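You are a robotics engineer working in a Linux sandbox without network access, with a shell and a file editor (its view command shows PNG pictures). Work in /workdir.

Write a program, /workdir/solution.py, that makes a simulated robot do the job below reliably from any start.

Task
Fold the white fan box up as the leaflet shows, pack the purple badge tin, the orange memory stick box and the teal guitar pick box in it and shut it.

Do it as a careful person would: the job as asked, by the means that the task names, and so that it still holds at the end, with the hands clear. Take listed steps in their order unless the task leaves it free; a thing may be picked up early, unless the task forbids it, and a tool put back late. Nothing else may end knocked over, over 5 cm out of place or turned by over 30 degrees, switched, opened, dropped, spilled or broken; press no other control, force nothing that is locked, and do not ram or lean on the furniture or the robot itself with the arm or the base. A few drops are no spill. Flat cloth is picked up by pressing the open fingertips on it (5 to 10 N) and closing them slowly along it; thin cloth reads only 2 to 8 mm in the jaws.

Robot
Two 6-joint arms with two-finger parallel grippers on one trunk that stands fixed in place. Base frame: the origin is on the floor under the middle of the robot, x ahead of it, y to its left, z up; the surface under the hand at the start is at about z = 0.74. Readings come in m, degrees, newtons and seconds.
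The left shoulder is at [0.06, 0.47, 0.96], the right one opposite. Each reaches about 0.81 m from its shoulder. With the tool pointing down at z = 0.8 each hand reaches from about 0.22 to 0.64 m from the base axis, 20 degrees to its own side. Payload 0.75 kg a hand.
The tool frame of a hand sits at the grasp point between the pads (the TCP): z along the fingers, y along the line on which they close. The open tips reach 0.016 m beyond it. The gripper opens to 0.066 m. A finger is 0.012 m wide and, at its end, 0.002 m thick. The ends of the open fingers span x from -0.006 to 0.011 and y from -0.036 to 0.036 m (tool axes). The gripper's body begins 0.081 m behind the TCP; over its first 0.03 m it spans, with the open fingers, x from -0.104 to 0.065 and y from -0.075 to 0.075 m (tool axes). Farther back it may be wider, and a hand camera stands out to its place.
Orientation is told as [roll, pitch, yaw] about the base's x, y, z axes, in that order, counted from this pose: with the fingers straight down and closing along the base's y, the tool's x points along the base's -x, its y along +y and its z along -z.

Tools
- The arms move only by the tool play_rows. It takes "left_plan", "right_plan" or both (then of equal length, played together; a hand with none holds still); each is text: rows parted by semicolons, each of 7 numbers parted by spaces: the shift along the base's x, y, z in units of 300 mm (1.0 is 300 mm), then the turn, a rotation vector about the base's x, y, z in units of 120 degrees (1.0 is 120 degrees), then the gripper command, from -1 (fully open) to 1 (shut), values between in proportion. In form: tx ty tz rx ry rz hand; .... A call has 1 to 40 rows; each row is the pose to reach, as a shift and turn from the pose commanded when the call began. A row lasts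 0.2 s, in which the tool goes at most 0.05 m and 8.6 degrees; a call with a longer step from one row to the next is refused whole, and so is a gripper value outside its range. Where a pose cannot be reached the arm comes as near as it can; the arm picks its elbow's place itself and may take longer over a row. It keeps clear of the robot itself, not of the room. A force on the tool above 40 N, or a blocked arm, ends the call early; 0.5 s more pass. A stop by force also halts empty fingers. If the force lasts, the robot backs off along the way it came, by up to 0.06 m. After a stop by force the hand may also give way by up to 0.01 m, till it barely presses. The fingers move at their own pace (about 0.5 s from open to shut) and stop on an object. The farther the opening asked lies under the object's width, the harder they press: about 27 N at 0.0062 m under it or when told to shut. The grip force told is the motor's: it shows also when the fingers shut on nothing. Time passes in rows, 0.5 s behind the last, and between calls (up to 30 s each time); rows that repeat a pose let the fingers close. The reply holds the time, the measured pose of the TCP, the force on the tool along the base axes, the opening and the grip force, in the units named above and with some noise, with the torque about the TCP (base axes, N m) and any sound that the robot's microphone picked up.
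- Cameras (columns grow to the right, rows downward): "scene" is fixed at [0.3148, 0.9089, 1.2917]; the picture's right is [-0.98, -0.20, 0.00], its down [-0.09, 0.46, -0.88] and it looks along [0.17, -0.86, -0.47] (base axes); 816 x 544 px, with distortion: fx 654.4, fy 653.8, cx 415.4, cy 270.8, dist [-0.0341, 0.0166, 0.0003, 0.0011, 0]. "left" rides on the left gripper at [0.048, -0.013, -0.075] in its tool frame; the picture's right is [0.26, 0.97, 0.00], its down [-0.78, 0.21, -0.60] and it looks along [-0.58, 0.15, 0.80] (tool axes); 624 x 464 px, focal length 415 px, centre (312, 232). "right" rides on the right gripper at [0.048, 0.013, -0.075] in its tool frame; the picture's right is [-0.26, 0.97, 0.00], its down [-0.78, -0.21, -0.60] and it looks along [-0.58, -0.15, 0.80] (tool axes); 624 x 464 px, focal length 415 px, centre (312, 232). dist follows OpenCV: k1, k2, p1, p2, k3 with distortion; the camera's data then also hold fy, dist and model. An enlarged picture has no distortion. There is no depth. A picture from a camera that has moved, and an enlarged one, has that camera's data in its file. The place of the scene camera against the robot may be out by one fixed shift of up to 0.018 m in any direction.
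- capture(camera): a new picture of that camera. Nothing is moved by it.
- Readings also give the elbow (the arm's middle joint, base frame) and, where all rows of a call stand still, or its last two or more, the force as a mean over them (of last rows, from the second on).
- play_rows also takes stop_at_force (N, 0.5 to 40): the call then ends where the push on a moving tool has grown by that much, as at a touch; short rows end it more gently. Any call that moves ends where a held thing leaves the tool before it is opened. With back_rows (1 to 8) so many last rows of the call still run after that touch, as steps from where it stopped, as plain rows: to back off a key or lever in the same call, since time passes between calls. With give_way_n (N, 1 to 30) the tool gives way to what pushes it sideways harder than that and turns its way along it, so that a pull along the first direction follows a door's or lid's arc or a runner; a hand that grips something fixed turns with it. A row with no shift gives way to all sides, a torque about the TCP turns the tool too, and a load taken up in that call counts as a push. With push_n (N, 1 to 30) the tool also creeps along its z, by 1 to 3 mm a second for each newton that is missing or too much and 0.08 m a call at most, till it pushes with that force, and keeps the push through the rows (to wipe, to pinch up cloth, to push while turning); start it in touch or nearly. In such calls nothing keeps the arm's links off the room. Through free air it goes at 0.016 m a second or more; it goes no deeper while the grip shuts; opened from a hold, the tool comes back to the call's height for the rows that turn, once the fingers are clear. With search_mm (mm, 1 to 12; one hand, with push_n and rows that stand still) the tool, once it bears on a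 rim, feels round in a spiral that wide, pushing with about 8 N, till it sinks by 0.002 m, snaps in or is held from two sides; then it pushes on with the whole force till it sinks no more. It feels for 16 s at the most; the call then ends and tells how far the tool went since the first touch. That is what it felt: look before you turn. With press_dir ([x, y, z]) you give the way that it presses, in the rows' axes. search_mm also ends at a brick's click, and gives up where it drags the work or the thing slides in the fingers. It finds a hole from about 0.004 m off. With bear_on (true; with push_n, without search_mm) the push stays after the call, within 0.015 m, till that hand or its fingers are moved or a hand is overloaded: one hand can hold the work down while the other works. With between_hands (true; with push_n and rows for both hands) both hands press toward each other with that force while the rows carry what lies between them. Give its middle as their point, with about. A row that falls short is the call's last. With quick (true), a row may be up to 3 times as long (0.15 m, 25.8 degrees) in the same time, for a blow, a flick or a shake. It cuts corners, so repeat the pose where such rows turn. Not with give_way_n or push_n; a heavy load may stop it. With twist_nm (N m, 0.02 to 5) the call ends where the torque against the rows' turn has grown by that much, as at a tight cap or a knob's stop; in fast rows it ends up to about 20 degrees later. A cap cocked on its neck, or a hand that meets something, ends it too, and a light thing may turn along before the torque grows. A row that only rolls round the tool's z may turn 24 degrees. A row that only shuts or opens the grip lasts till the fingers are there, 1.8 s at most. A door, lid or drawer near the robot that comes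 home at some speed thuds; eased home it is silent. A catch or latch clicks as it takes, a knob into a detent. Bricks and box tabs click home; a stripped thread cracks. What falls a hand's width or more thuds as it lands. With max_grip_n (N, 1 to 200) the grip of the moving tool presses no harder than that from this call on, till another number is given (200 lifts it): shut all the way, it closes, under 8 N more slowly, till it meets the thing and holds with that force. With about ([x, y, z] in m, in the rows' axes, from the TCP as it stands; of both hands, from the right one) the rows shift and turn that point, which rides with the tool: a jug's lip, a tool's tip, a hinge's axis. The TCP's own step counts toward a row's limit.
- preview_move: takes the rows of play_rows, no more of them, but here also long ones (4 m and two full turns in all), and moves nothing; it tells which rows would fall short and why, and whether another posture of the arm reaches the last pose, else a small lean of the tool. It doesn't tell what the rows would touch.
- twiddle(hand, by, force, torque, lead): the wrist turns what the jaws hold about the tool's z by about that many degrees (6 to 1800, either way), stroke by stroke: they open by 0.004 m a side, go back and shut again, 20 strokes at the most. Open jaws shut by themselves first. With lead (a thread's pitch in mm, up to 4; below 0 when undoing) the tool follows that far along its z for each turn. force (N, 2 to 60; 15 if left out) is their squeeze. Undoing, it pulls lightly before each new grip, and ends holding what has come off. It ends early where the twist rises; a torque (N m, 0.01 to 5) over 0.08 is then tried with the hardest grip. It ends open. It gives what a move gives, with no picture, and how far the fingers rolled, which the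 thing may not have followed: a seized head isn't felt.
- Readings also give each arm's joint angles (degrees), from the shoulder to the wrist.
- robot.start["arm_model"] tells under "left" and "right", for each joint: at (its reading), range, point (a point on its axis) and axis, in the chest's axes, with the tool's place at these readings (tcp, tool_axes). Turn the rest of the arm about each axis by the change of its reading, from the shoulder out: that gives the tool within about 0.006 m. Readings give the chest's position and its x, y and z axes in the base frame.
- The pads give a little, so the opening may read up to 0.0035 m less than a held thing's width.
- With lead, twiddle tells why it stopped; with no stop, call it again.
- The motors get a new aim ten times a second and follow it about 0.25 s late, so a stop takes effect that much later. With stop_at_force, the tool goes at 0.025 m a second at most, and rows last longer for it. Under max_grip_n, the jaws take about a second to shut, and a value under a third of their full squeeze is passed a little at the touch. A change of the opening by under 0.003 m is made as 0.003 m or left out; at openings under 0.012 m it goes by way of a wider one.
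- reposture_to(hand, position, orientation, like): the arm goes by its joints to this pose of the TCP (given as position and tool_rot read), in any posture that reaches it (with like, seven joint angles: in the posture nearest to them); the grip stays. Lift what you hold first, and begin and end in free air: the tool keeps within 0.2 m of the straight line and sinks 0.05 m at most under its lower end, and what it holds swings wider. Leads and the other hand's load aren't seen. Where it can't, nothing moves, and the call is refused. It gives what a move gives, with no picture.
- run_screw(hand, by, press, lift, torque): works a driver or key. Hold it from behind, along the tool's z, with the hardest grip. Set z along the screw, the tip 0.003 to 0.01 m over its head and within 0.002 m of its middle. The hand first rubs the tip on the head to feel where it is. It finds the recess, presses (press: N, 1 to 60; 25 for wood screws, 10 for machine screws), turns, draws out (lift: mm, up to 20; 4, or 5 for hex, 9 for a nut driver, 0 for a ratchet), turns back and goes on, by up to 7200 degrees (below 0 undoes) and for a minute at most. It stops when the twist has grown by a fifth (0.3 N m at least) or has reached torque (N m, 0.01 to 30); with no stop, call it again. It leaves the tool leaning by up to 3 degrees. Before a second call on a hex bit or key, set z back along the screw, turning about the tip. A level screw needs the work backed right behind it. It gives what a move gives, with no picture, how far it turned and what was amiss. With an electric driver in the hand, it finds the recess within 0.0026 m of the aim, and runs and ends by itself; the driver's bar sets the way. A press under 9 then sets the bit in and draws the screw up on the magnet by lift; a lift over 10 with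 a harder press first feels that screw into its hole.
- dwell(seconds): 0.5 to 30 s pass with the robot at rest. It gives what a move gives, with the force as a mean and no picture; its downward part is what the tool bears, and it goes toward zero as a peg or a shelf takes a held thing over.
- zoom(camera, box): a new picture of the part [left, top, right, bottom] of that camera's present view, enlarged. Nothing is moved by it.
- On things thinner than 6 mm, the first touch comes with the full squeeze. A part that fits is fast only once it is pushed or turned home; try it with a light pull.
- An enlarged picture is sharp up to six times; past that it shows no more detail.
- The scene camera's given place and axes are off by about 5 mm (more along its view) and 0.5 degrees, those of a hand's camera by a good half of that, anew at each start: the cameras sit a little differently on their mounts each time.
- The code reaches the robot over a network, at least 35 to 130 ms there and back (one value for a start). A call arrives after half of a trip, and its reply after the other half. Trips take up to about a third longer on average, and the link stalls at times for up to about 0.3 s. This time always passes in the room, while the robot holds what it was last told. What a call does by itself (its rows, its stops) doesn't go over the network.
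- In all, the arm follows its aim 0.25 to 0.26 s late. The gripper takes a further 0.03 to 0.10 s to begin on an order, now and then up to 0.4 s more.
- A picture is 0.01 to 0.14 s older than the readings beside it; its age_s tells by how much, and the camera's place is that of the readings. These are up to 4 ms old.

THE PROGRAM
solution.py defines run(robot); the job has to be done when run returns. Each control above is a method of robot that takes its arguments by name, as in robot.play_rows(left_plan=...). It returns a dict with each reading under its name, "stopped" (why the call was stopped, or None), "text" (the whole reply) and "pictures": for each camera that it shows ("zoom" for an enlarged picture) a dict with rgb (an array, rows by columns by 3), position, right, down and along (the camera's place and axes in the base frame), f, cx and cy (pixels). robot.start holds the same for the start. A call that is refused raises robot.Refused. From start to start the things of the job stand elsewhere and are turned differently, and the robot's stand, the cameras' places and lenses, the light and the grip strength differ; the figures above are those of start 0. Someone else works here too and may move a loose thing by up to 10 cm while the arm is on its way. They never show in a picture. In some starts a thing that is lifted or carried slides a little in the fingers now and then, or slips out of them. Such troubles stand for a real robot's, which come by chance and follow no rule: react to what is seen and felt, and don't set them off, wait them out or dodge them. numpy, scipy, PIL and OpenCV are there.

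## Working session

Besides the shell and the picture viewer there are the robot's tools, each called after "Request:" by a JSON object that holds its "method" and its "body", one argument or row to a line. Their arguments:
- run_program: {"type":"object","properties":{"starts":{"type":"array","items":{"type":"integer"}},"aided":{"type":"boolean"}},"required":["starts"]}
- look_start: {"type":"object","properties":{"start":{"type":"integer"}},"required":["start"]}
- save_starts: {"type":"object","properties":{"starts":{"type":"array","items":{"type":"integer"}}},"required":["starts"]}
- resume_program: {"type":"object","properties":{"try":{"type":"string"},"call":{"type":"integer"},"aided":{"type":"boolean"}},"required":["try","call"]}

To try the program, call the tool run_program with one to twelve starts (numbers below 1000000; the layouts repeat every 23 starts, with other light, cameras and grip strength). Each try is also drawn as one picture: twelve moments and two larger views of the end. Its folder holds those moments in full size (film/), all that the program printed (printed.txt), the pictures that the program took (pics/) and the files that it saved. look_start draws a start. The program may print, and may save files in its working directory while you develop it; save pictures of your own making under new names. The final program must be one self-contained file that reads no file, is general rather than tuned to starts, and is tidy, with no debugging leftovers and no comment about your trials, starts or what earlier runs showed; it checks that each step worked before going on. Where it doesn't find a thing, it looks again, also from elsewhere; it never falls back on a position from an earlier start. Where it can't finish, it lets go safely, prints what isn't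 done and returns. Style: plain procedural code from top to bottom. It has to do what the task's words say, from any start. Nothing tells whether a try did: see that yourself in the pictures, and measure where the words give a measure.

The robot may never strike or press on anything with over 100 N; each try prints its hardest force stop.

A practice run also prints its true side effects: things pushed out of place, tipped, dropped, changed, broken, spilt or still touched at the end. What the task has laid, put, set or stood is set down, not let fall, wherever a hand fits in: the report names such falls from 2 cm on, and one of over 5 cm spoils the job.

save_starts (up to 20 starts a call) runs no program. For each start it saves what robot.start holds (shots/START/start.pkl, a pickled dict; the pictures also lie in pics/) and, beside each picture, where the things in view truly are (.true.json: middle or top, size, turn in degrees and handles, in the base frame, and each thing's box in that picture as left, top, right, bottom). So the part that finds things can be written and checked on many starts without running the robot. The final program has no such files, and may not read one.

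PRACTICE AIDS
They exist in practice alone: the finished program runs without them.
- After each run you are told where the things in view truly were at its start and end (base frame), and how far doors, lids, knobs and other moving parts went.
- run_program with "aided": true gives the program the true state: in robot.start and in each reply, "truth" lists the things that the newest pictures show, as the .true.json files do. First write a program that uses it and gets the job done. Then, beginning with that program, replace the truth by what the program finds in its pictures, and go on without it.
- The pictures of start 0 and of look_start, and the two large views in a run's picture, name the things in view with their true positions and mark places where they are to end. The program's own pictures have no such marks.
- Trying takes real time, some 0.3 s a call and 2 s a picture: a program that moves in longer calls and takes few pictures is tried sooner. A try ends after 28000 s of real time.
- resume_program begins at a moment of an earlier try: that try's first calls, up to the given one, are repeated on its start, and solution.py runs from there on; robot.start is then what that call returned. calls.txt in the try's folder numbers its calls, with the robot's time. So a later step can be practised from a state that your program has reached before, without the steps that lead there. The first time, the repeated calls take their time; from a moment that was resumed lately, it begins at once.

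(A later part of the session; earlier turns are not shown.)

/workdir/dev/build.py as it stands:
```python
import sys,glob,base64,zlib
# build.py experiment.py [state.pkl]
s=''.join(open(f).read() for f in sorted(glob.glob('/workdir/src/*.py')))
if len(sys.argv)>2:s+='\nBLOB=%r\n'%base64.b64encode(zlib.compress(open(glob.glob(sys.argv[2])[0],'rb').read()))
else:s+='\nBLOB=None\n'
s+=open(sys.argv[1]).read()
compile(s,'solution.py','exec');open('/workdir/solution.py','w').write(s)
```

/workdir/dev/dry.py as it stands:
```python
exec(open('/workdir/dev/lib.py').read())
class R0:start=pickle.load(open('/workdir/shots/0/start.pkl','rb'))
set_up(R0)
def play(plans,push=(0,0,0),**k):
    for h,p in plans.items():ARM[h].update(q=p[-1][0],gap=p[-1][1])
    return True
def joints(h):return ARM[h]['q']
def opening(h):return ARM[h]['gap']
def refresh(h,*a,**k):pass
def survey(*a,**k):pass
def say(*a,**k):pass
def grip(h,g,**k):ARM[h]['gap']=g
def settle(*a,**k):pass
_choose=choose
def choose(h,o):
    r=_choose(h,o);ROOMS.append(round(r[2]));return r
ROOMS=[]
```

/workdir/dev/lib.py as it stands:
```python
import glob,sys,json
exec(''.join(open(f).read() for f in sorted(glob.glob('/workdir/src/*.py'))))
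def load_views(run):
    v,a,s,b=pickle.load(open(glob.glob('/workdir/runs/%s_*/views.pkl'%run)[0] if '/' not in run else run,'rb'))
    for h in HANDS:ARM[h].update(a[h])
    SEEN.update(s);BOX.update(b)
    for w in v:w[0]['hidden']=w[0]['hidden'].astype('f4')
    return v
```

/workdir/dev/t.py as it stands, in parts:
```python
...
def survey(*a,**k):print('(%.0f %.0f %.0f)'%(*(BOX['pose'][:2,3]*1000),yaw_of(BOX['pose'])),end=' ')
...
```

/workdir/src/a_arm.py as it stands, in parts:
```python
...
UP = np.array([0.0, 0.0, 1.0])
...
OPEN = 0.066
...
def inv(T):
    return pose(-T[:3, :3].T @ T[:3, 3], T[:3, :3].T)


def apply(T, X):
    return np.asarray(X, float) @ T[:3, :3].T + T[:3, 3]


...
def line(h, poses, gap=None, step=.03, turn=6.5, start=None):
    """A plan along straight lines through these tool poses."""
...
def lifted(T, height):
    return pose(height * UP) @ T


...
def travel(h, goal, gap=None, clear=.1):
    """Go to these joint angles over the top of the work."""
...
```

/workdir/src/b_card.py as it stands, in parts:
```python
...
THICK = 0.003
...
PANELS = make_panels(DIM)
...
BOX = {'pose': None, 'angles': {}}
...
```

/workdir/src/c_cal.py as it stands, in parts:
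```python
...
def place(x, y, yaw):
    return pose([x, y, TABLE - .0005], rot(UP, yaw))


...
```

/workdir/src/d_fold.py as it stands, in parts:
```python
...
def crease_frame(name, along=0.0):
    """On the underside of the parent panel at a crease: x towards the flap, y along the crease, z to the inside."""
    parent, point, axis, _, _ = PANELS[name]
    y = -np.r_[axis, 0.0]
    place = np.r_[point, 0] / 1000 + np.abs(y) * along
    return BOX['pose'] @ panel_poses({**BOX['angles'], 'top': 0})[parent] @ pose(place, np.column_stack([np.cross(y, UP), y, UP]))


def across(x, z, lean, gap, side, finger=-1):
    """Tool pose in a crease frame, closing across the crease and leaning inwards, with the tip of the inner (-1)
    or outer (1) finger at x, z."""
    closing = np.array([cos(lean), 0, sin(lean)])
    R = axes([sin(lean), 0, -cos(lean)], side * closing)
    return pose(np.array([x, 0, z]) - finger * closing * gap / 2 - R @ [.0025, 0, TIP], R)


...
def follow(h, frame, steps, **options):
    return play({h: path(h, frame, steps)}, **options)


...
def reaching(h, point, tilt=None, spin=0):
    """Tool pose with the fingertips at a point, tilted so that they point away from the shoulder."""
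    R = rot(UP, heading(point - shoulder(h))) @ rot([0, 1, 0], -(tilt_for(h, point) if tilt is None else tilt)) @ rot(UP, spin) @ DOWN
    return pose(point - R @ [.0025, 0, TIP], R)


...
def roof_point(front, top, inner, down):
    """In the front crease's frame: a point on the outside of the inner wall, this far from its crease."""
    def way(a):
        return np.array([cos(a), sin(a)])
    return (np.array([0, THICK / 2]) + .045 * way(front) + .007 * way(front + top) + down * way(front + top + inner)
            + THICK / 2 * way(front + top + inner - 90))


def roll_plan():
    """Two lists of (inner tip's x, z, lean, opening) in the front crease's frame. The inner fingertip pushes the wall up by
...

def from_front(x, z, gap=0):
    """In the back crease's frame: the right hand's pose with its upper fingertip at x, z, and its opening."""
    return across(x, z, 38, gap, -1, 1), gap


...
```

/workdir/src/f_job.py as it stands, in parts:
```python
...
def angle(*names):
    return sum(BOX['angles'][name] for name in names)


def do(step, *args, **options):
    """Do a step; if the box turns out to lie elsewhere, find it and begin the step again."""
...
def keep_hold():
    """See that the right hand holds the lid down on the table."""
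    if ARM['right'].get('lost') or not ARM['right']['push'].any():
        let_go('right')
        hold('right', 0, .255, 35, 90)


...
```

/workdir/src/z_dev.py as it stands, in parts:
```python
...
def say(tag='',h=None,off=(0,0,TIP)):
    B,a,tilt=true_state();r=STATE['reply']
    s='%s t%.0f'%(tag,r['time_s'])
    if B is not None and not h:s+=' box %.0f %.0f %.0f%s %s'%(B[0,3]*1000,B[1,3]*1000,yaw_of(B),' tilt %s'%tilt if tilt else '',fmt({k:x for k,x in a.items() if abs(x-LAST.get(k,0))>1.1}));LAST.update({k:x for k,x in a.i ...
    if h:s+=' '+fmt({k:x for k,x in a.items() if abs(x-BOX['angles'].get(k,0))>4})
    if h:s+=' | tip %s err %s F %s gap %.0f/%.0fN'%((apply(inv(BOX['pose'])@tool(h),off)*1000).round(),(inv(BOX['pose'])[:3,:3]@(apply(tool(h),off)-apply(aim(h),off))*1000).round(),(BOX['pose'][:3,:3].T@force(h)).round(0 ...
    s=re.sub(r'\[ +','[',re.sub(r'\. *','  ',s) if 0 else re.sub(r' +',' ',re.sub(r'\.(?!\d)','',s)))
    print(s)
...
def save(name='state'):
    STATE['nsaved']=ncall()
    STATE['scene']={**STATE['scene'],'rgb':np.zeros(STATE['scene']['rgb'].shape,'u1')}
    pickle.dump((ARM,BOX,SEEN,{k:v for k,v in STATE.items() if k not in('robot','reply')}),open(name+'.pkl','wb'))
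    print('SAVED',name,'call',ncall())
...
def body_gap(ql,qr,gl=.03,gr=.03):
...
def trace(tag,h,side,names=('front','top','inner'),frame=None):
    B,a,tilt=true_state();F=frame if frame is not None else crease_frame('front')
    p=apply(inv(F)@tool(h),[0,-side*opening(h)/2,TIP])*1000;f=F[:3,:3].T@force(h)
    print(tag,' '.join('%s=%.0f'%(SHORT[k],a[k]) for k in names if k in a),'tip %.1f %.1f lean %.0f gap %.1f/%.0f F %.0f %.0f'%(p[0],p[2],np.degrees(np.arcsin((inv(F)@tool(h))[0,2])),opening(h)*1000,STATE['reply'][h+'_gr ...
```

Request:
{"method": "resume_program", "body": {
  "try": "runs/067_start0",
  "call": 483,
  "aided": true
}}

```text
start 0: the program ran to its end; ended at 760 s after 20 calls; force stops 19, the hardest at 44 N; side effects: fan box front is still touched; fan box inner is still touched; picture: runs/075_start0/film.png
truly, at the start (base frame, m): white fan box middle [0.459, 0.238, 0.741], turned -75.0 degrees; purple badge tin middle [0.434, -0.022, 0.758], turned -180.0 degrees; white fan box inside top [0.46, 0.238, 0.743], turned -75.0 degrees; orange memory stick box middle [0.399, -0.094, 0.757], turned 161.0 degrees; teal guitar pick box middle [0.397, -0.174, 0.757], turned 177.0 degrees; brown goods board middle [0.408, -0.096, 0.744], turned 168.0 degrees; white fan box inner wall middle [0.32, 0.201, 0.741], turned to 0.0 degrees (shut 90.0, open 0.0); white fan box wall top middle [0.345, 0.208, 0.741], turned to -0.0 degrees (shut 90.0, open 0.0); white fan box right front ear middle [0.395, 0.108, 0.741], turned to -0.0 degrees (shut 90.0, open 0.0); white fan box front wall middle [0.37, 0.214, 0.741], turned to -0.0 degrees (shut 90.0, open 0.0); white fan box right side middle [0.486, 0.132, 0.741], turned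 to 0.0 degrees (shut 90.0, open 0.0); white fan box left front ear middle [0.34, 0.319, 0.741], turned to -0.0 degrees (shut 90.0, open 0.0); white fan box left side middle [0.431, 0.343, 0.741], turned to 0.0 degrees (shut 90.0, open 0.0); white fan box right back ear middle [0.574, 0.156, 0.741], turned to 0.0 degrees (shut 90.0, open 0.0); white fan box back wall middle [0.547, 0.261, 0.741], turned to -0.0 degrees (shut 90.0, open 0.0); white fan box left back ear middle [0.519, 0.366, 0.741], turned to 0.0 degrees (shut 90.0, open 0.0)
truly, at the end (base frame, m): white fan box middle [0.391, 0.39, 0.741], turned 171.0 degrees; white fan box inside top [0.391, 0.389, 0.743], turned 171.0 degrees; white fan box inner wall middle [0.401, 0.45, 0.768], turned to 118.2 degrees (shut 90.0, open 0.0); white fan box front wall middle [0.403, 0.458, 0.764], turned to 90.2 degrees (shut 90.0, open 0.0); white fan box wall top middle [0.402, 0.456, 0.789], turned to 55.2 degrees (shut 90.0, open 0.0); white fan box lid flap middle [0.348, 0.134, 0.742], turned to 0.0 degrees (shut 90.0, open 0.0); white fan box right front ear middle [0.344, 0.465, 0.765], turned to 89.7 degrees (shut 90.0, open 0.0); white fan box lid middle [0.362, 0.215, 0.742], turned to -0.0 degrees (shut 90.0, open 0.0); white fan box left side middle [0.478, 0.376, 0.764], turned to 87.7 degrees (shut 90.0, open 0.0); white fan box right side middle [0.305, 0.405, 0.764], turned to 87.7 degrees (shut 90.0, open 0.0); white fan box right lid wing middle [0.264, 0.228, 0.742], turned to 0.0 degrees (shut 90.0, open 0.0); white fan box left lid wing middle [0.459, 0.196, 0.742], turned to 0.0 degrees (shut 90.0, open 0.0); white fan box left back ear middle [0.441, 0.312, 0.765], turned to 82.5 degrees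 (shut 90.0, open 0.0); white fan box right back ear middle [0.319, 0.333, 0.765], turned to 83.0 degrees (shut 90.0, open 0.0); white fan box back wall middle [0.376, 0.3, 0.742], turned to 0.0 degrees (shut 90.0, open 0.0); brown goods board middle [0.408, -0.096, 0.744], turned 168.0 degrees
truly, parts that move: white fan box inner wall turns from 90 (shut) to 0 (open) degrees: 0 at the start, 0 to 118.3 on the way, 118.2 at the end; white fan box wall top turns from 90 (shut) to 0 (open) degrees: -0 at the start, -0 to 63.3 on the way, 55.2 at the end; white fan box right front ear turns from 90 (shut) to 0 (open) degrees: -0 at the start, -30.8 to 157.8 on the way, 89.7 at the end; white fan box front wall turns from 90 (shut) to 0 (open) degrees: -0 at the start, -0.1 to 90.6 on the way, 90.2 at the end; white fan box right side turns from 90 (shut) to 0 (open) degrees: 0 at the start, 0 to 150.2 on the way, 87.7 at the end; white fan box left front ear turns from 90 (shut) to 0 (open) degrees: -0 at the start, -31.9 to 153.3 on the way, 89.7 at the end; white fan box left side turns from 90 (shut) to 0 (open) degrees: 0 at the start, 0 to 150.3 on the way, 87.7 at the end; white fan box right back ear turns from 90 (shut) to 0 (open) degrees: 0 at the start, -31.1 to 156.2 on the way, 83 at the end
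r0.76/1 
up F=70 T=42 I=64 sL=81 feL=90 tip 7.5 51.6 lean -40 gap 22.9/0 F 6 -0
up F=83 T=42 I=65 sL=84 feL=88 tip -11.0 50.8 lean -40 gap 23.4/1 F 5 0
SAVED up call 488
ENDED stopped in row 2 (left hand): the held thing left the tool; the comman
roll F=87 T=45 I=81 sL=84 feL=89 tip -11.9 46.2 lean -38 gap 20.3/3 F 2 -0
roll F=88 T=47 I=81 sL=84 feL=90 tip -12.7 45.1 lean -37 gap 20.0/2 F 5 5
roll F=89 T=48 I=86 sL=85 feL=92 tip -14.5 42.5 lean -32 gap 20.3/3 F 3 7
roll F=90 T=49 I=90 sL=85 feL=92 tip -16.0 38.6 lean -24 gap 20.3/3 F 3 7
roll F=90 T=52 I=95 sL=86 feL=91 tip -17.1 33.3 lean -14 gap 20.3/3 F 3 6
roll F=89 T=52 I=98 sL=87 feL=90 tip -20.9 25.3 lean -4 gap 23.4/2 F 3 0
roll F=91 T=54 I=101 sL=87 feL=92 tip -20.4 19.0 lean 5 gap 23.4/2 F 2 7
shut F=89 T=52 I=110 sL=88 feL=90 tip -16.0 19.1 lean 5 gap 19.5/2 F 1 -1
shut F=90 T=53 I=118 sL=88 feL=90 tip -10.8 19.3 lean 5 gap 13.5/3 F 2 7
ENDED stopped in row 2 (left hand): the held thing left the tool; the comman
shut F=90 T=55 I=118 sL=88 feL=90 tip -9.7 18.7 lean 5 gap 12.7/2 F -0 4
SAVED state call 503
```

```bash
cd /workdir && python3 - <<'E'
p='src/d_fold.py';s=open(p).read()
new='''def curl_strip(h, anchor=.05):
    """Bend the strip well past a right angle: one fingertip holds the floor down, the other pushes the strip over."""
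    reach, height = roof_point(0, BOX['angles']['top'], BOX['angles']['inner'], .0433) - [.045, 0]
    clear = max(reach + .008 + anchor - OPEN, .002)
    frame = crease_frame('top')
    i, q, room = choose(h, [[frame @ across(clear - anchor, z, lean, OPEN, side) for z, lean in ((height + .015, 0), (0, 0), (0, 9))]
                            for side in (1, -1)])
    side = (1, -1)[i]
    travel(h, q, OPEN)
    refresh(h)
    follow(h, crease_frame('top'), [(across(x - anchor, .01, 0, OPEN, side), OPEN) for x in (clear, 0)])
    refresh(h)
    frame = crease_frame('top')
    push = -15 * UP - 4 * frame[:3, 0]
    follow(h, frame, [(across(-anchor, z, 0, OPEN, side), OPEN) for z in (.008, .004, THICK, THICK)], push=-8 * UP)
    follow(h, frame, [(across(-anchor, THICK, 0, anchor + .007, side), anchor)] * 5, push=push, max_grip_n=10)
    trace('touch', h, side, frame=frame)  # DEV
    for lean, x in ((2, .005), (4, .003), (6, .001), (8, -.001), (9, -.003)):
        follow(h, frame, [(across(-anchor, THICK, lean, anchor + x, side), anchor + x - .006)] * 2, push=push, max_grip_n=200)
        trace('curl', h, side, frame=frame)  # DEV
    follow(h, frame, [(across(-anchor, THICK, lean, gap, side), gap) for lean, gap in ((8, .052), (6, .058), (3, .063), (3, OPEN))], push=-4 * UP)
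    follow(h, frame, [(across(x - anchor, z, 3, OPEN, side), OPEN) for x, z in ((0, THICK), (0, .012), (0, .075))])


'''
s=s.replace('def from_front(',new+'def from_front(')
open(p,'w').write(s)
E
cat > dev/m2.py <<'E'
def main(robot):
    for _ in range(5):
        if angle('top', 'inner') > 42:
            break
        keep_hold()
        do(pinch, 'left', 'inner', 88, most=38)
        survey([('inner', angle('inner') - 5, 70)], v=-.1)
        BOX['angles'].update(top=.22 * angle('top', 'inner'), inner=.78 * angle('top', 'inner'))
    say('I');save('sI')
    do(bend_strip, 'left')
    BOX['angles']['inner']=46;survey([('top', 10, 60)], v=-.1);say('T');save('sT')
    for _ in range(2):
        curl_strip('left')
        survey([('top', angle('top') - 5, 90)], v=-.1);say('C');save('sC%d'%_)
E
python3 dev/build.py dev/m2.py 'runs/067_*/s2.pkl'
```

```text
(no output)
```

Request:
{"method": "resume_program", "body": {
  "try": "runs/067_start0",
  "call": 371,
  "aided": true
}}

```text
start 0: the program ran to its end; ended at 682 s after 82 calls; force stops 19, the hardest at 44 N; side effects: fan box flap is still touched; picture: runs/076_start0/film.png
truly, at the start (base frame, m): white fan box middle [0.459, 0.238, 0.741], turned -75.0 degrees; purple badge tin middle [0.434, -0.022, 0.758], turned -180.0 degrees; white fan box inside top [0.46, 0.238, 0.743], turned -75.0 degrees; orange memory stick box middle [0.399, -0.094, 0.757], turned 161.0 degrees; teal guitar pick box middle [0.397, -0.174, 0.757], turned 177.0 degrees; brown goods board middle [0.408, -0.096, 0.744], turned 168.0 degrees; white fan box inner wall middle [0.32, 0.201, 0.741], turned to 0.0 degrees (shut 90.0, open 0.0); white fan box wall top middle [0.345, 0.208, 0.741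], turned to -0.0 degrees (shut 90.0, open 0.0); white fan box right front ear middle [0.395, 0.108, 0.741], turned to -0.0 degrees (shut 90.0, open 0.0); white fan box front wall middle [0.37, 0.214, 0.741], turned to -0.0 degrees (shut 90.0, open 0.0); white fan box right side middle [0.486, 0.132, 0.741], turned to 0.0 degrees (shut 90.0, open 0.0); white fan box left front ear middle [0.34, 0.319, 0.741], turned to -0.0 degrees (shut 90.0, open 0.0); white fan box left side middle [0.431, 0.343, 0.741], turned to 0.0 degrees (shut 90.0, open 0.0); white fan box right back ear middle [0.574, 0.156, 0.741], turned to 0.0 degrees (shut 90.0, open 0.0); white fan box back wall middle [0.547, 0.261, 0.741], turned to -0.0 degrees (shut 90.0, open 0.0); white fan box left back ear middle [0.519, 0.366, 0.741], turned to 0.0 degrees (shut 90.0, open 0.0)
truly, at the end (base frame, m): white fan box middle [0.391, 0.39, 0.742], turned 170.0 degrees; purple badge tin middle [0.434, -0.022, 0.758], turned -180.0 degrees; white fan box inside top [0.391, 0.389, 0.743], turned 170.0 degrees; white fan box lid flap middle [0.348, 0.134, 0.741], turned to 0.0 degrees (shut 90.0, open 0.0); white fan box lid middle [0.361, 0.214, 0.742], turned to -0.2 degrees (shut 90.0, open 0.0); white fan box right lid wing middle [0.263, 0.228, 0.742], turned to 0.0 degrees (shut 90.0, open 0.0); white fan box left lid wing middle [0.458, 0.195, 0.742], turned to 0.0 degrees (shut 90.0, open 0.0); white fan box right front ear middle [0.343, 0.468, 0.767], turned to 83.7 degrees (shut 90.0, open 0.0); white fan box back wall middle [0.376, 0.3, 0.742], turned to 0.1 degrees (shut 90.0, open 0.0); white fan box right side middle [0.304, 0.405, 0.764], turned to 84.8 degrees (shut 90.0, open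 0.0); white fan box inner wall middle [0.412, 0.516, 0.766], turned to 43.1 degrees (shut 90.0, open 0.0); white fan box front wall middle [0.407, 0.481, 0.742], turned to 0.7 degrees (shut 90.0, open 0.0); white fan box wall top middle [0.411, 0.506, 0.744], turned to 27.0 degrees (shut 90.0, open 0.0); white fan box right back ear middle [0.317, 0.333, 0.766], turned to 83.1 degrees (shut 90.0, open 0.0); white fan box left front ear middle [0.462, 0.449, 0.767], turned to 81.8 degrees (shut 90.0, open 0.0); white fan box left back ear middle [0.442, 0.312, 0.766], turned to 82.6 degrees (shut 90.0, open 0.0)
truly, parts that move: white fan box inner wall turns from 90 (shut) to 0 (open) degrees: 0 at the start, 0 to 79.4 on the way, 43.1 at the end; white fan box wall top turns from 90 (shut) to 0 (open) degrees: -0 at the start, -0 to 58.8 on the way, 27 at the end; white fan box right front ear turns from 90 (shut) to 0 (open) degrees: -0 at the start, -30.8 to 157.8 on the way, 83.7 at the end; white fan box front wall turns from 90 (shut) to 0 (open) degrees: -0 at the start, -0.1 to 7.1 on the way, 0.7 at the end; white fan box right side turns from 90 (shut) to 0 (open) degrees: 0 at the start, 0 to 150.2 on the way, 84.8 at the end; white fan box left front ear turns from 90 (shut) to 0 (open) degrees: -0 at the start, -31.9 to 153.3 on the way, 81.8 at the end; white fan box left side turns from 90 (shut) to 0 (open) degrees: 0 at the start, 0 to 150.3 on the way, 84.6 at the end; white fan box right back ear turns from 90 (shut) to 0 (open) degrees: 0 at the start, -31.1 to 156.2 on the way, 83.1 at the end
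r0.75/1 r0.73/0 I 0>54 rm25 an14 (56/8) t585 T=23 I=27 | tip [-1 -109 4] err [2 -1 1] F [12 -4 34] gap 52/8N
  sv 0.69 0.67 [53.] I=29 |pe -3 -5 0.9 TRUE T=6(0)
r0.58/3 r0.48/2 I 30>88 rm25 an29 (65/8) t602 T=19 I=42 | tip [-0 -99 3] err [2 -12 3] F [10 -8 31] gap 58/8N
  sv 0.69 0.67 [46.] I=20 |pe -4 -4 1.0 TRUE I=17(20)
r0.71/2 r0.63/2 I 27>88 rm25 an24 (61/8) t618 T=17 I=78 | tip [-0 -99 4] err [2 1 -1] F [9 -1 27] gap 40/0N
  sv 0.71 0.62 [36.] I=39 |pe -3 -4 1.1
I t624 box 392 391 170 sR=85 feR=84 beL=83 beR=83 I=38
SAVED sI call 407
r0.38/3 r0.51/0 strip rm24 t638 T=59 I=79 | tip [-2 -117 4] err [0 -6 1] F [8 -9 30] gap 5/27N
  sv 0.67 0.62 [30.] T=26 |pe -4 -4 1.5 TRUE I=43(46)
T t643 box 392 391 170 T=27 I=43
SAVED sT call 421
r0.53/1 r0.68/2 touch F=-0 T=36 I=54 tip -49.3 2.7 lean 0 gap 56.4/8 F 6 13
curl F=1 T=40 I=54 tip -45.6 2.8 lean 2 gap 52.5/8 F 7 15
curl F=3 T=47 I=52 tip -45.6 2.7 lean 4 gap 51.5/12 F 8 15
curl F=5 T=46 I=50 tip -40.3 3.2 lean 6 gap 46.3/4 F 10 12
curl F=6 T=46 I=50 tip -40.3 3.3 lean 8 gap 46.3/8 F 11 12
curl F=7 T=52 I=50 tip -40.2 3.4 lean 9 gap 45.5/11 F 10 19
  sv 0.68 0.63 [23.] T=26 |pe -3 -5 1.1 TRUE I=43(46)
C t662 box 391 390 170 feL=82
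SAVED sC0 call 437
r0.57/2 r0.78/2 touch F=-0 T=36 I=53 tip -48.3 2.7 lean -0 gap 55.9/8 F 7 16
curl F=1 T=40 I=53 tip -44.8 2.8 lean 2 gap 51.5/8 F 9 16
curl F=3 T=46 I=52 tip -44.9 2.6 lean 4 gap 51.0/10 F 8 17
curl F=4 T=51 I=52 tip -44.7 2.6 lean 6 gap 50.4/14 F 8 17
curl F=6 T=51 I=51 tip -39.8 3.3 lean 8 gap 45.5/6 F 9 15
curl F=7 T=51 I=51 tip -39.8 3.5 lean 9 gap 45.2/10 F 9 22
  sv 0.70 0.64 [26.] T=27 |pe -3 -5 1.2 TRUE I=43(46)
C t682 box 391 390 170 
SAVED sC1 call 453
SAVED state call 453
```

```bash
cd /workdir && cat > dev/t.py <<'E'
exec(open('/workdir/dev/dry.py').read())
BOX.update(angles=dict.fromkeys(PANELS,0.));BOX['angles'].update(front=44,top=27,inner=45)
for st in ((.40,.235,-90),(.39,.235,-90),(.41,.22,-80),(.385,.25,-100)):
  for al in (-.02,-.035):
    BOX['pose']=place(.40,.39,170)
    raising, rolling = roll_plan();frame = crease_frame('front',al)
    for side in (1,-1):
        G=inv(BOX['pose'])@frame@across(.002,.02,5,.01,side,1)
        B=[BOX['pose'],place(.40,.38,-150),place(.40,.37,-110),place(*st)]
        poses=[frame @ across(*s, side) for s in (raising + rolling)[::2]]+[b@G for b in B]
        try:i,q,room=choose('left',[poses])
        except Stuck:print(st,al,side,'no');continue
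        ql=line('left',poses[1:],start=q)[-1][0];out=[]
        for tilt in (30,38,45):
          for spin in (90,-90):
            T=reaching('right',apply(B[-1],[.06,-.065,.048]),tilt,spin)
            try:_,qr,rr=choose('right',[[T,lifted(T,.04)]]);out.append('%d/%d r%d g%d'%(tilt,spin,rr,1000*body_gap(ql,qr,.01,0)))
            except Stuck:pass
        print(st,al,side,'cam+u' if G[0,0]>0 else 'motor+u',round(room),ql.round(),out)
E
python3 dev/t.py
```

```text
(0.4, 0.235, -90) -0.02 1 cam+u 25 [ 36.  24. 118.   4.  42. 123.] ['38/90 r5 g19', '38/-90 r5 g19', '45/90 r7 g25', '45/-90 r7 g25']
(0.4, 0.235, -90) -0.02 -1 no
(0.4, 0.235, -90) -0.035 1 cam+u 25 [ 34.  23. 120.   4.  41. 121.] ['38/90 r5 g33', '38/-90 r5 g33', '45/90 r7 g39', '45/-90 r7 g39']
(0.4, 0.235, -90) -0.035 -1 no
(0.39, 0.235, -90) -0.02 1 cam+u 25 [ 37.  23. 120.   5.  41. 123.] ['38/90 r6 g19', '38/-90 r6 g19', '45/90 r8 g26', '45/-90 r8 g26']
(0.39, 0.235, -90) -0.02 -1 no
(0.39, 0.235, -90) -0.035 1 cam+u 25 [ 35.  22. 122.   4.  40. 121.] ['38/90 r6 g33', '38/-90 r6 g33', '45/90 r8 g40', '45/-90 r8 g40']
(0.39, 0.235, -90) -0.035 -1 no
(0.41, 0.22, -80) -0.02 1 cam+u 25 [ 38.  26. 113.   5.  44. 134.] ['30/90 r3 g6', '30/-90 r3 g6', '38/90 r8 g13', '38/-90 r8 g13', '45/90 r6 g20', '45/-90 r6 g20']
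(0.41, 0.22, -80) -0.02 -1 no
(0.41, 0.22, -80) -0.035 1 cam+u 25 [ 37.  25. 116.   5.  43. 133.] ['30/90 r3 g20', '30/-90 r3 g20', '38/90 r8 g27', '38/-90 r8 g27', '45/90 r6 g34', '45/-90 r6 g34']
(0.41, 0.22, -80) -0.035 -1 no
(0.385, 0.25, -100) -0.02 1 cam+u 25 [ 34.  21. 123.   3.  40. 111.] ['38/90 r0 g24', '38/-90 r0 g24', '45/90 r4 g30', '45/-90 r4 g30']
(0.385, 0.25, -100) -0.02 -1 no
(0.385, 0.25, -100) -0.035 1 cam+u 25 [ 32.  21. 124.   3.  40. 109.] ['38/90 r0 g38', '38/-90 r0 g38', '45/90 r4 g44', '45/-90 r4 g44']
(0.385, 0.25, -100) -0.035 -1 no
```

```bash
cd /workdir; ls; wc -l src/*.py dev/*.py; cat src/a_arm.py
```

```text
dev
pics
runs
shots
solution.py
src
start0
   383 src/a_arm.py
   383 src/b_card.py
   129 src/c_cal.py
   440 src/d_fold.py
   116 src/f_job.py
    72 src/z_dev.py
    45 dev/ba.py
    55 dev/ba2.py
   104 dev/base.py
     7 dev/build.py
   176 dev/card.py
    17 dev/dry.py
    21 dev/e1.py
    12 dev/e10.py
    27 dev/e11.py
    13 dev/e12.py
     9 dev/e13.py
     5 dev/e14.py
     5 dev/e15.py
     5 dev/e16.py
     8 dev/e17.py
    17 dev/e18.py
     4 dev/e19.py
    19 dev/e2.py
     9 dev/e20.py
     5 dev/e21.py
    20 dev/e3.py
    16 dev/e4.py
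    18 dev/e5.py
    21 dev/e6.py
     7 dev/e7.py
     8 dev/e8.py
     7 dev/e9.py
    19 dev/fr.py
    14 dev/fr2.py
     8 dev/lib.py
     9 dev/m1.py
    14 dev/m2.py
     8 dev/m3.py
    14 dev/m4.py
    14 dev/mont.py
   101 dev/old_fold.py
   250 dev/old_fold2.py
    19 dev/t.py
    18 dev/t1.py
     3 dev/t10.py
    14 dev/t2.py
    18 dev/t3.py
    14 dev/t4.py
    16 dev/t5.py
     4 dev/t6.py
     9 dev/t7.py
    22 dev/t8.py
    29 dev/t9.py
  2800 total
import re

import numpy as np
import cv2
from scipy.spatial.transform import Rotation

UP = np.array([0.0, 0.0, 1.0])
DOWN = np.diag([-1.0, 1.0, -1.0])
HANDS = ('left', 'right')
TABLE = 0.74
OPEN = 0.066
TIP = 0.016
JOINTS = [0, 1, 3, 4, 5, 6]
SOFTNESS = np.array([.9, .26, .25, 1.0, .9, 4.0])  # degrees that each joint gives under 1 N m
STATE = {}
ARM = {h: {} for h in HANDS}


class Stuck(Exception):
    """A step could not be done."""


class Moved(Exception):
    """A thing is not where it was last seen."""


# ---------------------------------------------------------------- poses

def sin(deg):
    return np.sin(np.radians(deg))


def cos(deg):
    return np.cos(np.radians(deg))


def unit(v):
    return np.asarray(v, float) / np.linalg.norm(v)


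def exp(w):
    return cv2.Rodrigues(np.asarray(w, float))[0]


def log(R):
    return Rotation.from_matrix(R).as_rotvec()


def rot(axis, deg):
    return exp(unit(axis) * np.radians(deg))


def pose(p=(0, 0, 0), R=np.eye(3)):
    T = np.eye(4)
    T[:3, :3], T[:3, 3] = R, p
    return T


def inv(T):
    return pose(-T[:3, :3].T @ T[:3, 3], T[:3, :3].T)


def apply(T, X):
    return np.asarray(X, float) @ T[:3, :3].T + T[:3, 3]


def turn_about(point, axis, deg):
    R = rot(axis, deg)
    return pose(np.asarray(point, float) - R @ point, R)


def between(A, B, t):
    return pose(A[:3, 3] + (B[:3, 3] - A[:3, 3]) * t, exp(log(B[:3, :3] @ A[:3, :3].T) * t) @ A[:3, :3])


def apart(A, B):
    """Distance and angle in degrees between two poses."""
    return np.linalg.norm(A[:3, 3] - B[:3, 3]), np.degrees(np.linalg.norm(log(A[:3, :3] @ B[:3, :3].T)))


def axes(z, y):
    """Tool orientation with the fingers along z, closing along y."""
    z = unit(z)
    y = unit(np.asarray(y, float) - z * np.dot(y, z))
    return np.column_stack([np.cross(y, z), y, z])


# ---------------------------------------------------------------- arms

def chain(h, q):
    """Tool pose, Jacobian and joint places for joint angles q."""
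    m = ARM[h]
    T, turns, points = m['chest'], [], []
    for axis, point, angle in zip(m['axis'], m['point'], q - m['at']):
        turns.append(T[:3, :3] @ axis)
        points.append(T[:3, :3] @ point + T[:3, 3])
        R = exp(axis * np.radians(angle))
        T = T @ pose(point - R @ point, R)
    T = T @ m['tool']
    turns, points = np.array(turns), np.array(points)
    return T, np.vstack([np.cross(turns, T[:3, 3] - points).T, turns.T]), points


def fk(h, q):
    return chain(h, q)[0]


def ik(h, T, q):
    """Joint angles near q for tool pose T, or None."""
    q = np.array(q, float)
    for _ in range(40):
        F, J, _ = chain(h, q)
        e = np.r_[T[:3, 3] - F[:3, 3], cv2.Rodrigues(T[:3, :3] @ F[:3, :3].T)[0].ravel()]
        if np.abs(e).max() < 2e-5:
            return q
        d = np.degrees(np.linalg.solve(J.T @ J + 1e-6 * np.eye(6), J.T @ e))
        q += d * min(1, 25 / np.abs(d).max())
    return None


def joint_room(h, q):
    """Degrees left to the nearest joint limit or singular posture; below 0 if q is not usable."""
    if q is None:
        return -99.0
    low, high = ARM[h]['range'].T
    return min((q - low - 6).min(), (high - 6 - q).min(), q[2] - 22, 158 - q[2], abs(q[4]) - 8)


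def postures(h, T):
    """The usable elbow-up joint angles for tool pose T."""
    found = []
    wrist = T[:3, 3] - .2 * T[:3, 2] - shoulder(h)
    if not .12 < np.linalg.norm(wrist) < .59:
        return found
    waist = heading(wrist) * ARM[h]['axis'][0][2]
    for roll in (-90, 90):
        q = ik(h, T, [waist, 25, 90, 0, 60, roll])
        if q is not None:
            break
    if q is not None:
        for flip in (q, q * [1, 1, 1, 1, -1, 1] + [0, 0, 0, 180, 0, 180]):
            flip = (flip + 180) % 360 - 180
            if joint_room(h, flip) > 0:
                found.append(flip)
    return found


def weight_torque(h, q):
    T, J, points = chain(h, q)
    masses = ((1, .8, (points[1] + points[2]) / 2), (2, .6, (points[2] + points[4]) / 2), (4, .9, points[4] + .08 * T[:3, 2]),
              (5, .1, points[4] + .09 * T[:3, 2] - .07 * T[:3, 0]))
    return np.array([sum(np.cross(c - points[j], -9.81 * m * UP) @ J[3:, j] for k, m, c in masses if k >= j) for j in range(6)])


def servo_error(h, q):
    """Per joint, in degrees: how far it sags under the arm's weight, and how far friction makes it trail."""
    g = weight_torque(h, q)
    return g * [0, -.11, -.11, .3, -.15, -4], np.array([.18, .27 + .07 * abs(g[1]), .38, .18, .22, .15])


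def read_pose(h):
    r = STATE['reply']
    return pose(r[h + '_position'], Rotation.from_euler('xyz', r[h + '_tool_rot'], degrees=True).as_matrix() @ DOWN)


def read_joints(h):
    q = np.array(STATE['reply'][h + '_joint angles'])[JOINTS]
    fine = ik(h, read_pose(h), q)
    return q if fine is None or np.abs(fine - q).max() > .5 else fine


def joints(h):
    return read_joints(h) + ARM[h]['offset']


def tool(h):
    return fk(h, joints(h))


def aim(h):
    return fk(h, ARM[h]['q'])


def force(h):
    return np.array(STATE['reply'].get(h + '_mean force', STATE['reply'][h + '_ft_force']))


def opening(h):
    return STATE['reply'][h + '_finger_gap']


def resting_command(h):
    """The command under which a free arm would hang where it is."""
    q = read_joints(h)
    return fk(h, q + servo_error(h, q)[0])


def set_up(robot):
    start = robot.start
    STATE.update(robot=robot, reply=start, scene=start['pictures']['scene'])
    for h in HANDS:
        m = start['arm_model'][h]
        ARM[h].update({k: np.array(m[k], float)[JOINTS] for k in ('at', 'range', 'point', 'axis')})
        ARM[h].update(chest=pose(start['chest position'], np.array(start['chest axes']).T), offset=np.zeros(6), gap=OPEN,
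                      tool=pose(m['tcp'], exp(log(np.array(m['tool_axes']).T))), push=np.zeros(3))
        ARM[h]['axis'] /= np.linalg.norm(ARM[h]['axis'], axis=1)[:, None]
        ARM[h]['q'] = read_joints(h)
        ARM[h]['sent'] = resting_command(h)


def send(plans, **options):
    """Play rows given as commanded poses and openings. False if the call ended early."""
    rows = {}
    for h, plan in plans.items():
        last = ARM[h]['sent']
        rows[h + '_plan'] = ';'.join(' '.join('%.6f' % x for x in np.r_[
            (T[:3, 3] - last[:3, 3]) / .3, np.degrees(log(T[:3, :3] @ last[:3, :3].T)) / 120,
            np.clip(1 - 2 * gap / OPEN, -1, 1)]) for T, gap in plan)
    reply = STATE['reply'] = STATE['robot'].play_rows(**rows, **options)
    ended = bool(reply['stopped']) or 'out of reach' in reply['text']
    for h, plan in plans.items():
        ARM[h]['sent'], ARM[h]['gap'] = plan[-1]
    for h in HANDS if 'force' in (reply['stopped'] or '') else plans if ended else ():
        ARM[h].update(sent=resting_command(h), q=joints(h), push=np.zeros(3), lost=True)
    for l in reply['text'].split('\n'):  # DEV
        if not l.startswith(('stopped', 'left', 'right', 'chest', 'time', 'stops so')):  # DEV
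            print('TEXT', l[:150])  # DEV
    if ended:  # DEV
        print('ENDED', str(reply['stopped'])[:STATE.get('verb', 70)])  # DEV
    return not ended


def play(plans, push=(0, 0, 0), carry_on=4, **options):
    """Take the hands through lists of (true joint angles, opening), making up for sag and friction. With push the
    commands lie so far beyond that the fingertips press with that force on what they touch. Card that springs off
    the fingers ends a call; it is taken up again, carry_on times at most."""
    count = max(len(p) for p in plans.values())
    commands = {}
    for h, plan in plans.items():
        press = np.array(push.get(h, (0, 0, 0)) if isinstance(push, dict) else push, float)
        before, way = (ARM[h]['q'], ARM[h].get('way', 0)) if ARM[h]['push'].any() else (joints(h), np.zeros(6))
        commands[h] = []
        for i, (q, gap) in enumerate(plan + plan[-1:] * (count - len(plan))):
            if np.abs(q - before).max() > 1e-3:
                way = np.clip((q - before) / .06, -1, 1)
            sag, friction = servo_error(h, q)
            T, J, _ = chain(h, q)
            load = ARM[h]['push'] + (press - ARM[h]['push']) * min((i + 1) / min(count, 3), 1)
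            give = SOFTNESS * (J.T @ np.r_[load, np.cross(T[:3, 2] * TIP, load)])
            commands[h].append((fk(h, q - ARM[h]['offset'] + sag + way * friction + give), gap))
            before = q
        ARM[h].update(q=before, way=way, push=press)
    goal = {h: {k: ARM[h][k] for k in ('q', 'push')} for h in plans}
    at = 0
    while at < count:
        rows, steps = {h: [] for h in plans}, []
        for i in range(at, count):
            last = {h: rows[h][-1][0] if rows[h] else ARM[h]['sent'] for h in plans}
            n = max(int(max(np.divide(apart(last[h], commands[h][i][0]), (.05, 8.6))) / .97) + 1 for h in plans)
            if len(steps) + n > 40:
                break
            steps += [i] * n
            for h in plans:
                rows[h] += [(between(last[h], commands[h][i][0], (k + 1) / n), commands[h][i][1]) for k in range(n)]
        if send(rows, **options):
            at = steps[-1] + 1
        elif carry_on and 'held thing left' in (STATE['reply']['stopped'] or ''):
            row = re.search(r'row (\d+)', STATE['reply']['stopped'])
            at, carry_on = steps[min(max(int(row[1]) - 2, 0), len(steps) - 1)] if row else steps[-1], carry_on - 1
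        else:
            return False
    for h in plans:
        ARM[h].update(goal[h])
    return True


def line(h, poses, gap=None, step=.03, turn=6.5, start=None):
    """A plan along straight lines through these tool poses."""
    q = ARM[h]['q'] if start is None else start
    A, plan = fk(h, q), []
    for B in poses:
        n = int(max(np.divide(apart(A, B), (step, turn))) + .999) or 1
        for i in range(n):
            q = ik(h, between(A, B, (i + 1) / n), q)
            if joint_room(h, q) < -4:
                raise Stuck('the %s arm does not reach' % h)
            plan.append((q, ARM[h]['gap'] if gap is None else gap))
        A = B
    return plan


def swing(h, goal, gap=None, start=None):
    """A plan straight through joint space."""
    q = ARM[h]['q'] if start is None else start
    way = [fk(h, q + (goal - q) * t) for t in np.linspace(0, 1, 9)]
    n = int(8 * max(max(np.divide(apart(A, B), (.04, 8))) for A, B in zip(way, way[1:]))) + 1
    return [(q + (goal - q) * (i + 1) / n, ARM[h]['gap'] if gap is None else gap) for i in range(n)]


def move(h, poses, gap=None, step=.03, turn=6.5, **options):
    return play({h: line(h, poses, gap, step, turn)}, **options)


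def grip(h, gap, **options):
    return send({h: [(ARM[h]['sent'], gap)]}, **options)


def settle(h, tolerance=.0007, tries=3):
    """Nudge the command until the hand is where it is meant to be."""
    for _ in range(tries):
        off = ARM[h]['q'] - joints(h)
        if np.linalg.norm(apply(aim(h), TIP * UP) - apply(tool(h), TIP * UP)) < tolerance and np.abs(off).max() < .6:
            return
        sag, friction = servo_error(h, ARM[h]['q'])
        rest = read_joints(h) + sag
        lead = ik(h, ARM[h]['sent'], rest) - rest
        way = np.sign(off) * (np.abs(off) > .04)
        lead = np.where(way == 0, lead, way * np.maximum(way * lead, .85 * friction) + off)
        send({h: [(fk(h, rest + lead), ARM[h]['gap'])]})


def resync(h):
    """Make the commanded pose known again by giving it outright, in free air."""
    T = resting_command(h)
    turn = Rotation.from_matrix(T[:3, :3] @ DOWN).as_euler('xyz', degrees=True)
    STATE['reply'] = STATE['robot'].reposture_to(hand=h, position=T[:3, 3].tolist(), orientation=turn.tolist(),
                                                 like=STATE['reply'][h + '_joint angles'])
    ARM[h].update(sent=T, q=joints(h), lost=False)


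def shoulder(h):
    return apply(ARM[h]['chest'], ARM[h]['point'][1])


def heading(v):
    return np.degrees(np.arctan2(v[1], v[0]))


def lifted(T, height):
    return pose(height * UP) @ T


def lowest(h, q):
    """Height of the hand's lowest part over the table."""
    return np.vstack(arm_bodies(h, q, ARM[h]['gap'])[:6])[:, 2].min() - TABLE


def room_along(h, q, poses):
    """The least joint room on the way through these poses, less something for wide swings of the wrist."""
    try:
        way = np.array([q] + [p for p, _ in line(h, poses, step=.04, turn=10, start=q)])
    except Stuck:
        return -99.0
    return min(min(joint_room(h, p) for p in way), 25) - max(np.abs(np.diff(way, axis=0)).max(initial=0) - 20, 0)


def choose(h, options):
    """Of several lists of poses, the one that the arm follows best: its index, first joint angles and room."""
    rated = [(room_along(h, q, poses[1:]), -np.abs(q - ARM[h]['q']).max(), i, q)
             for i, poses in enumerate(options) for q in postures(h, poses[0])]
    if not rated or max(r[0] for r in rated) < -3:
        raise Stuck('the %s arm does not reach' % h)
    room, _, i, q = max(rated, key=lambda r: r[0] + r[1] / 30)
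    return i, q, room


def travel(h, goal, gap=None, clear=.1):
    """Go to these joint angles over the top of the work."""
    for extra in (0, .04, .08, .12, .16, .2):
        ends = [ik(h, lifted(fk(h, q), max(clear + extra - lowest(h, q), 0)), q) for q in (ARM[h]['q'], goal)]
        if ends[0] is not None and ends[1] is not None and min(
                lowest(h, ends[0] + (ends[1] - ends[0]) * t) for t in np.linspace(0, 1, 12)) > clear - .015:
            break
    else:
        raise Stuck('the %s arm finds no way' % h)
    plan = line(h, [fk(h, ends[0])], step=.04) + swing(h, ends[1], gap, ends[0])
    if ARM[h].get('lost'):
        play({h: plan})
        resync(h)
        plan = []
    play({h: plan + line(h, [fk(h, goal)], gap, start=ends[1])})
```

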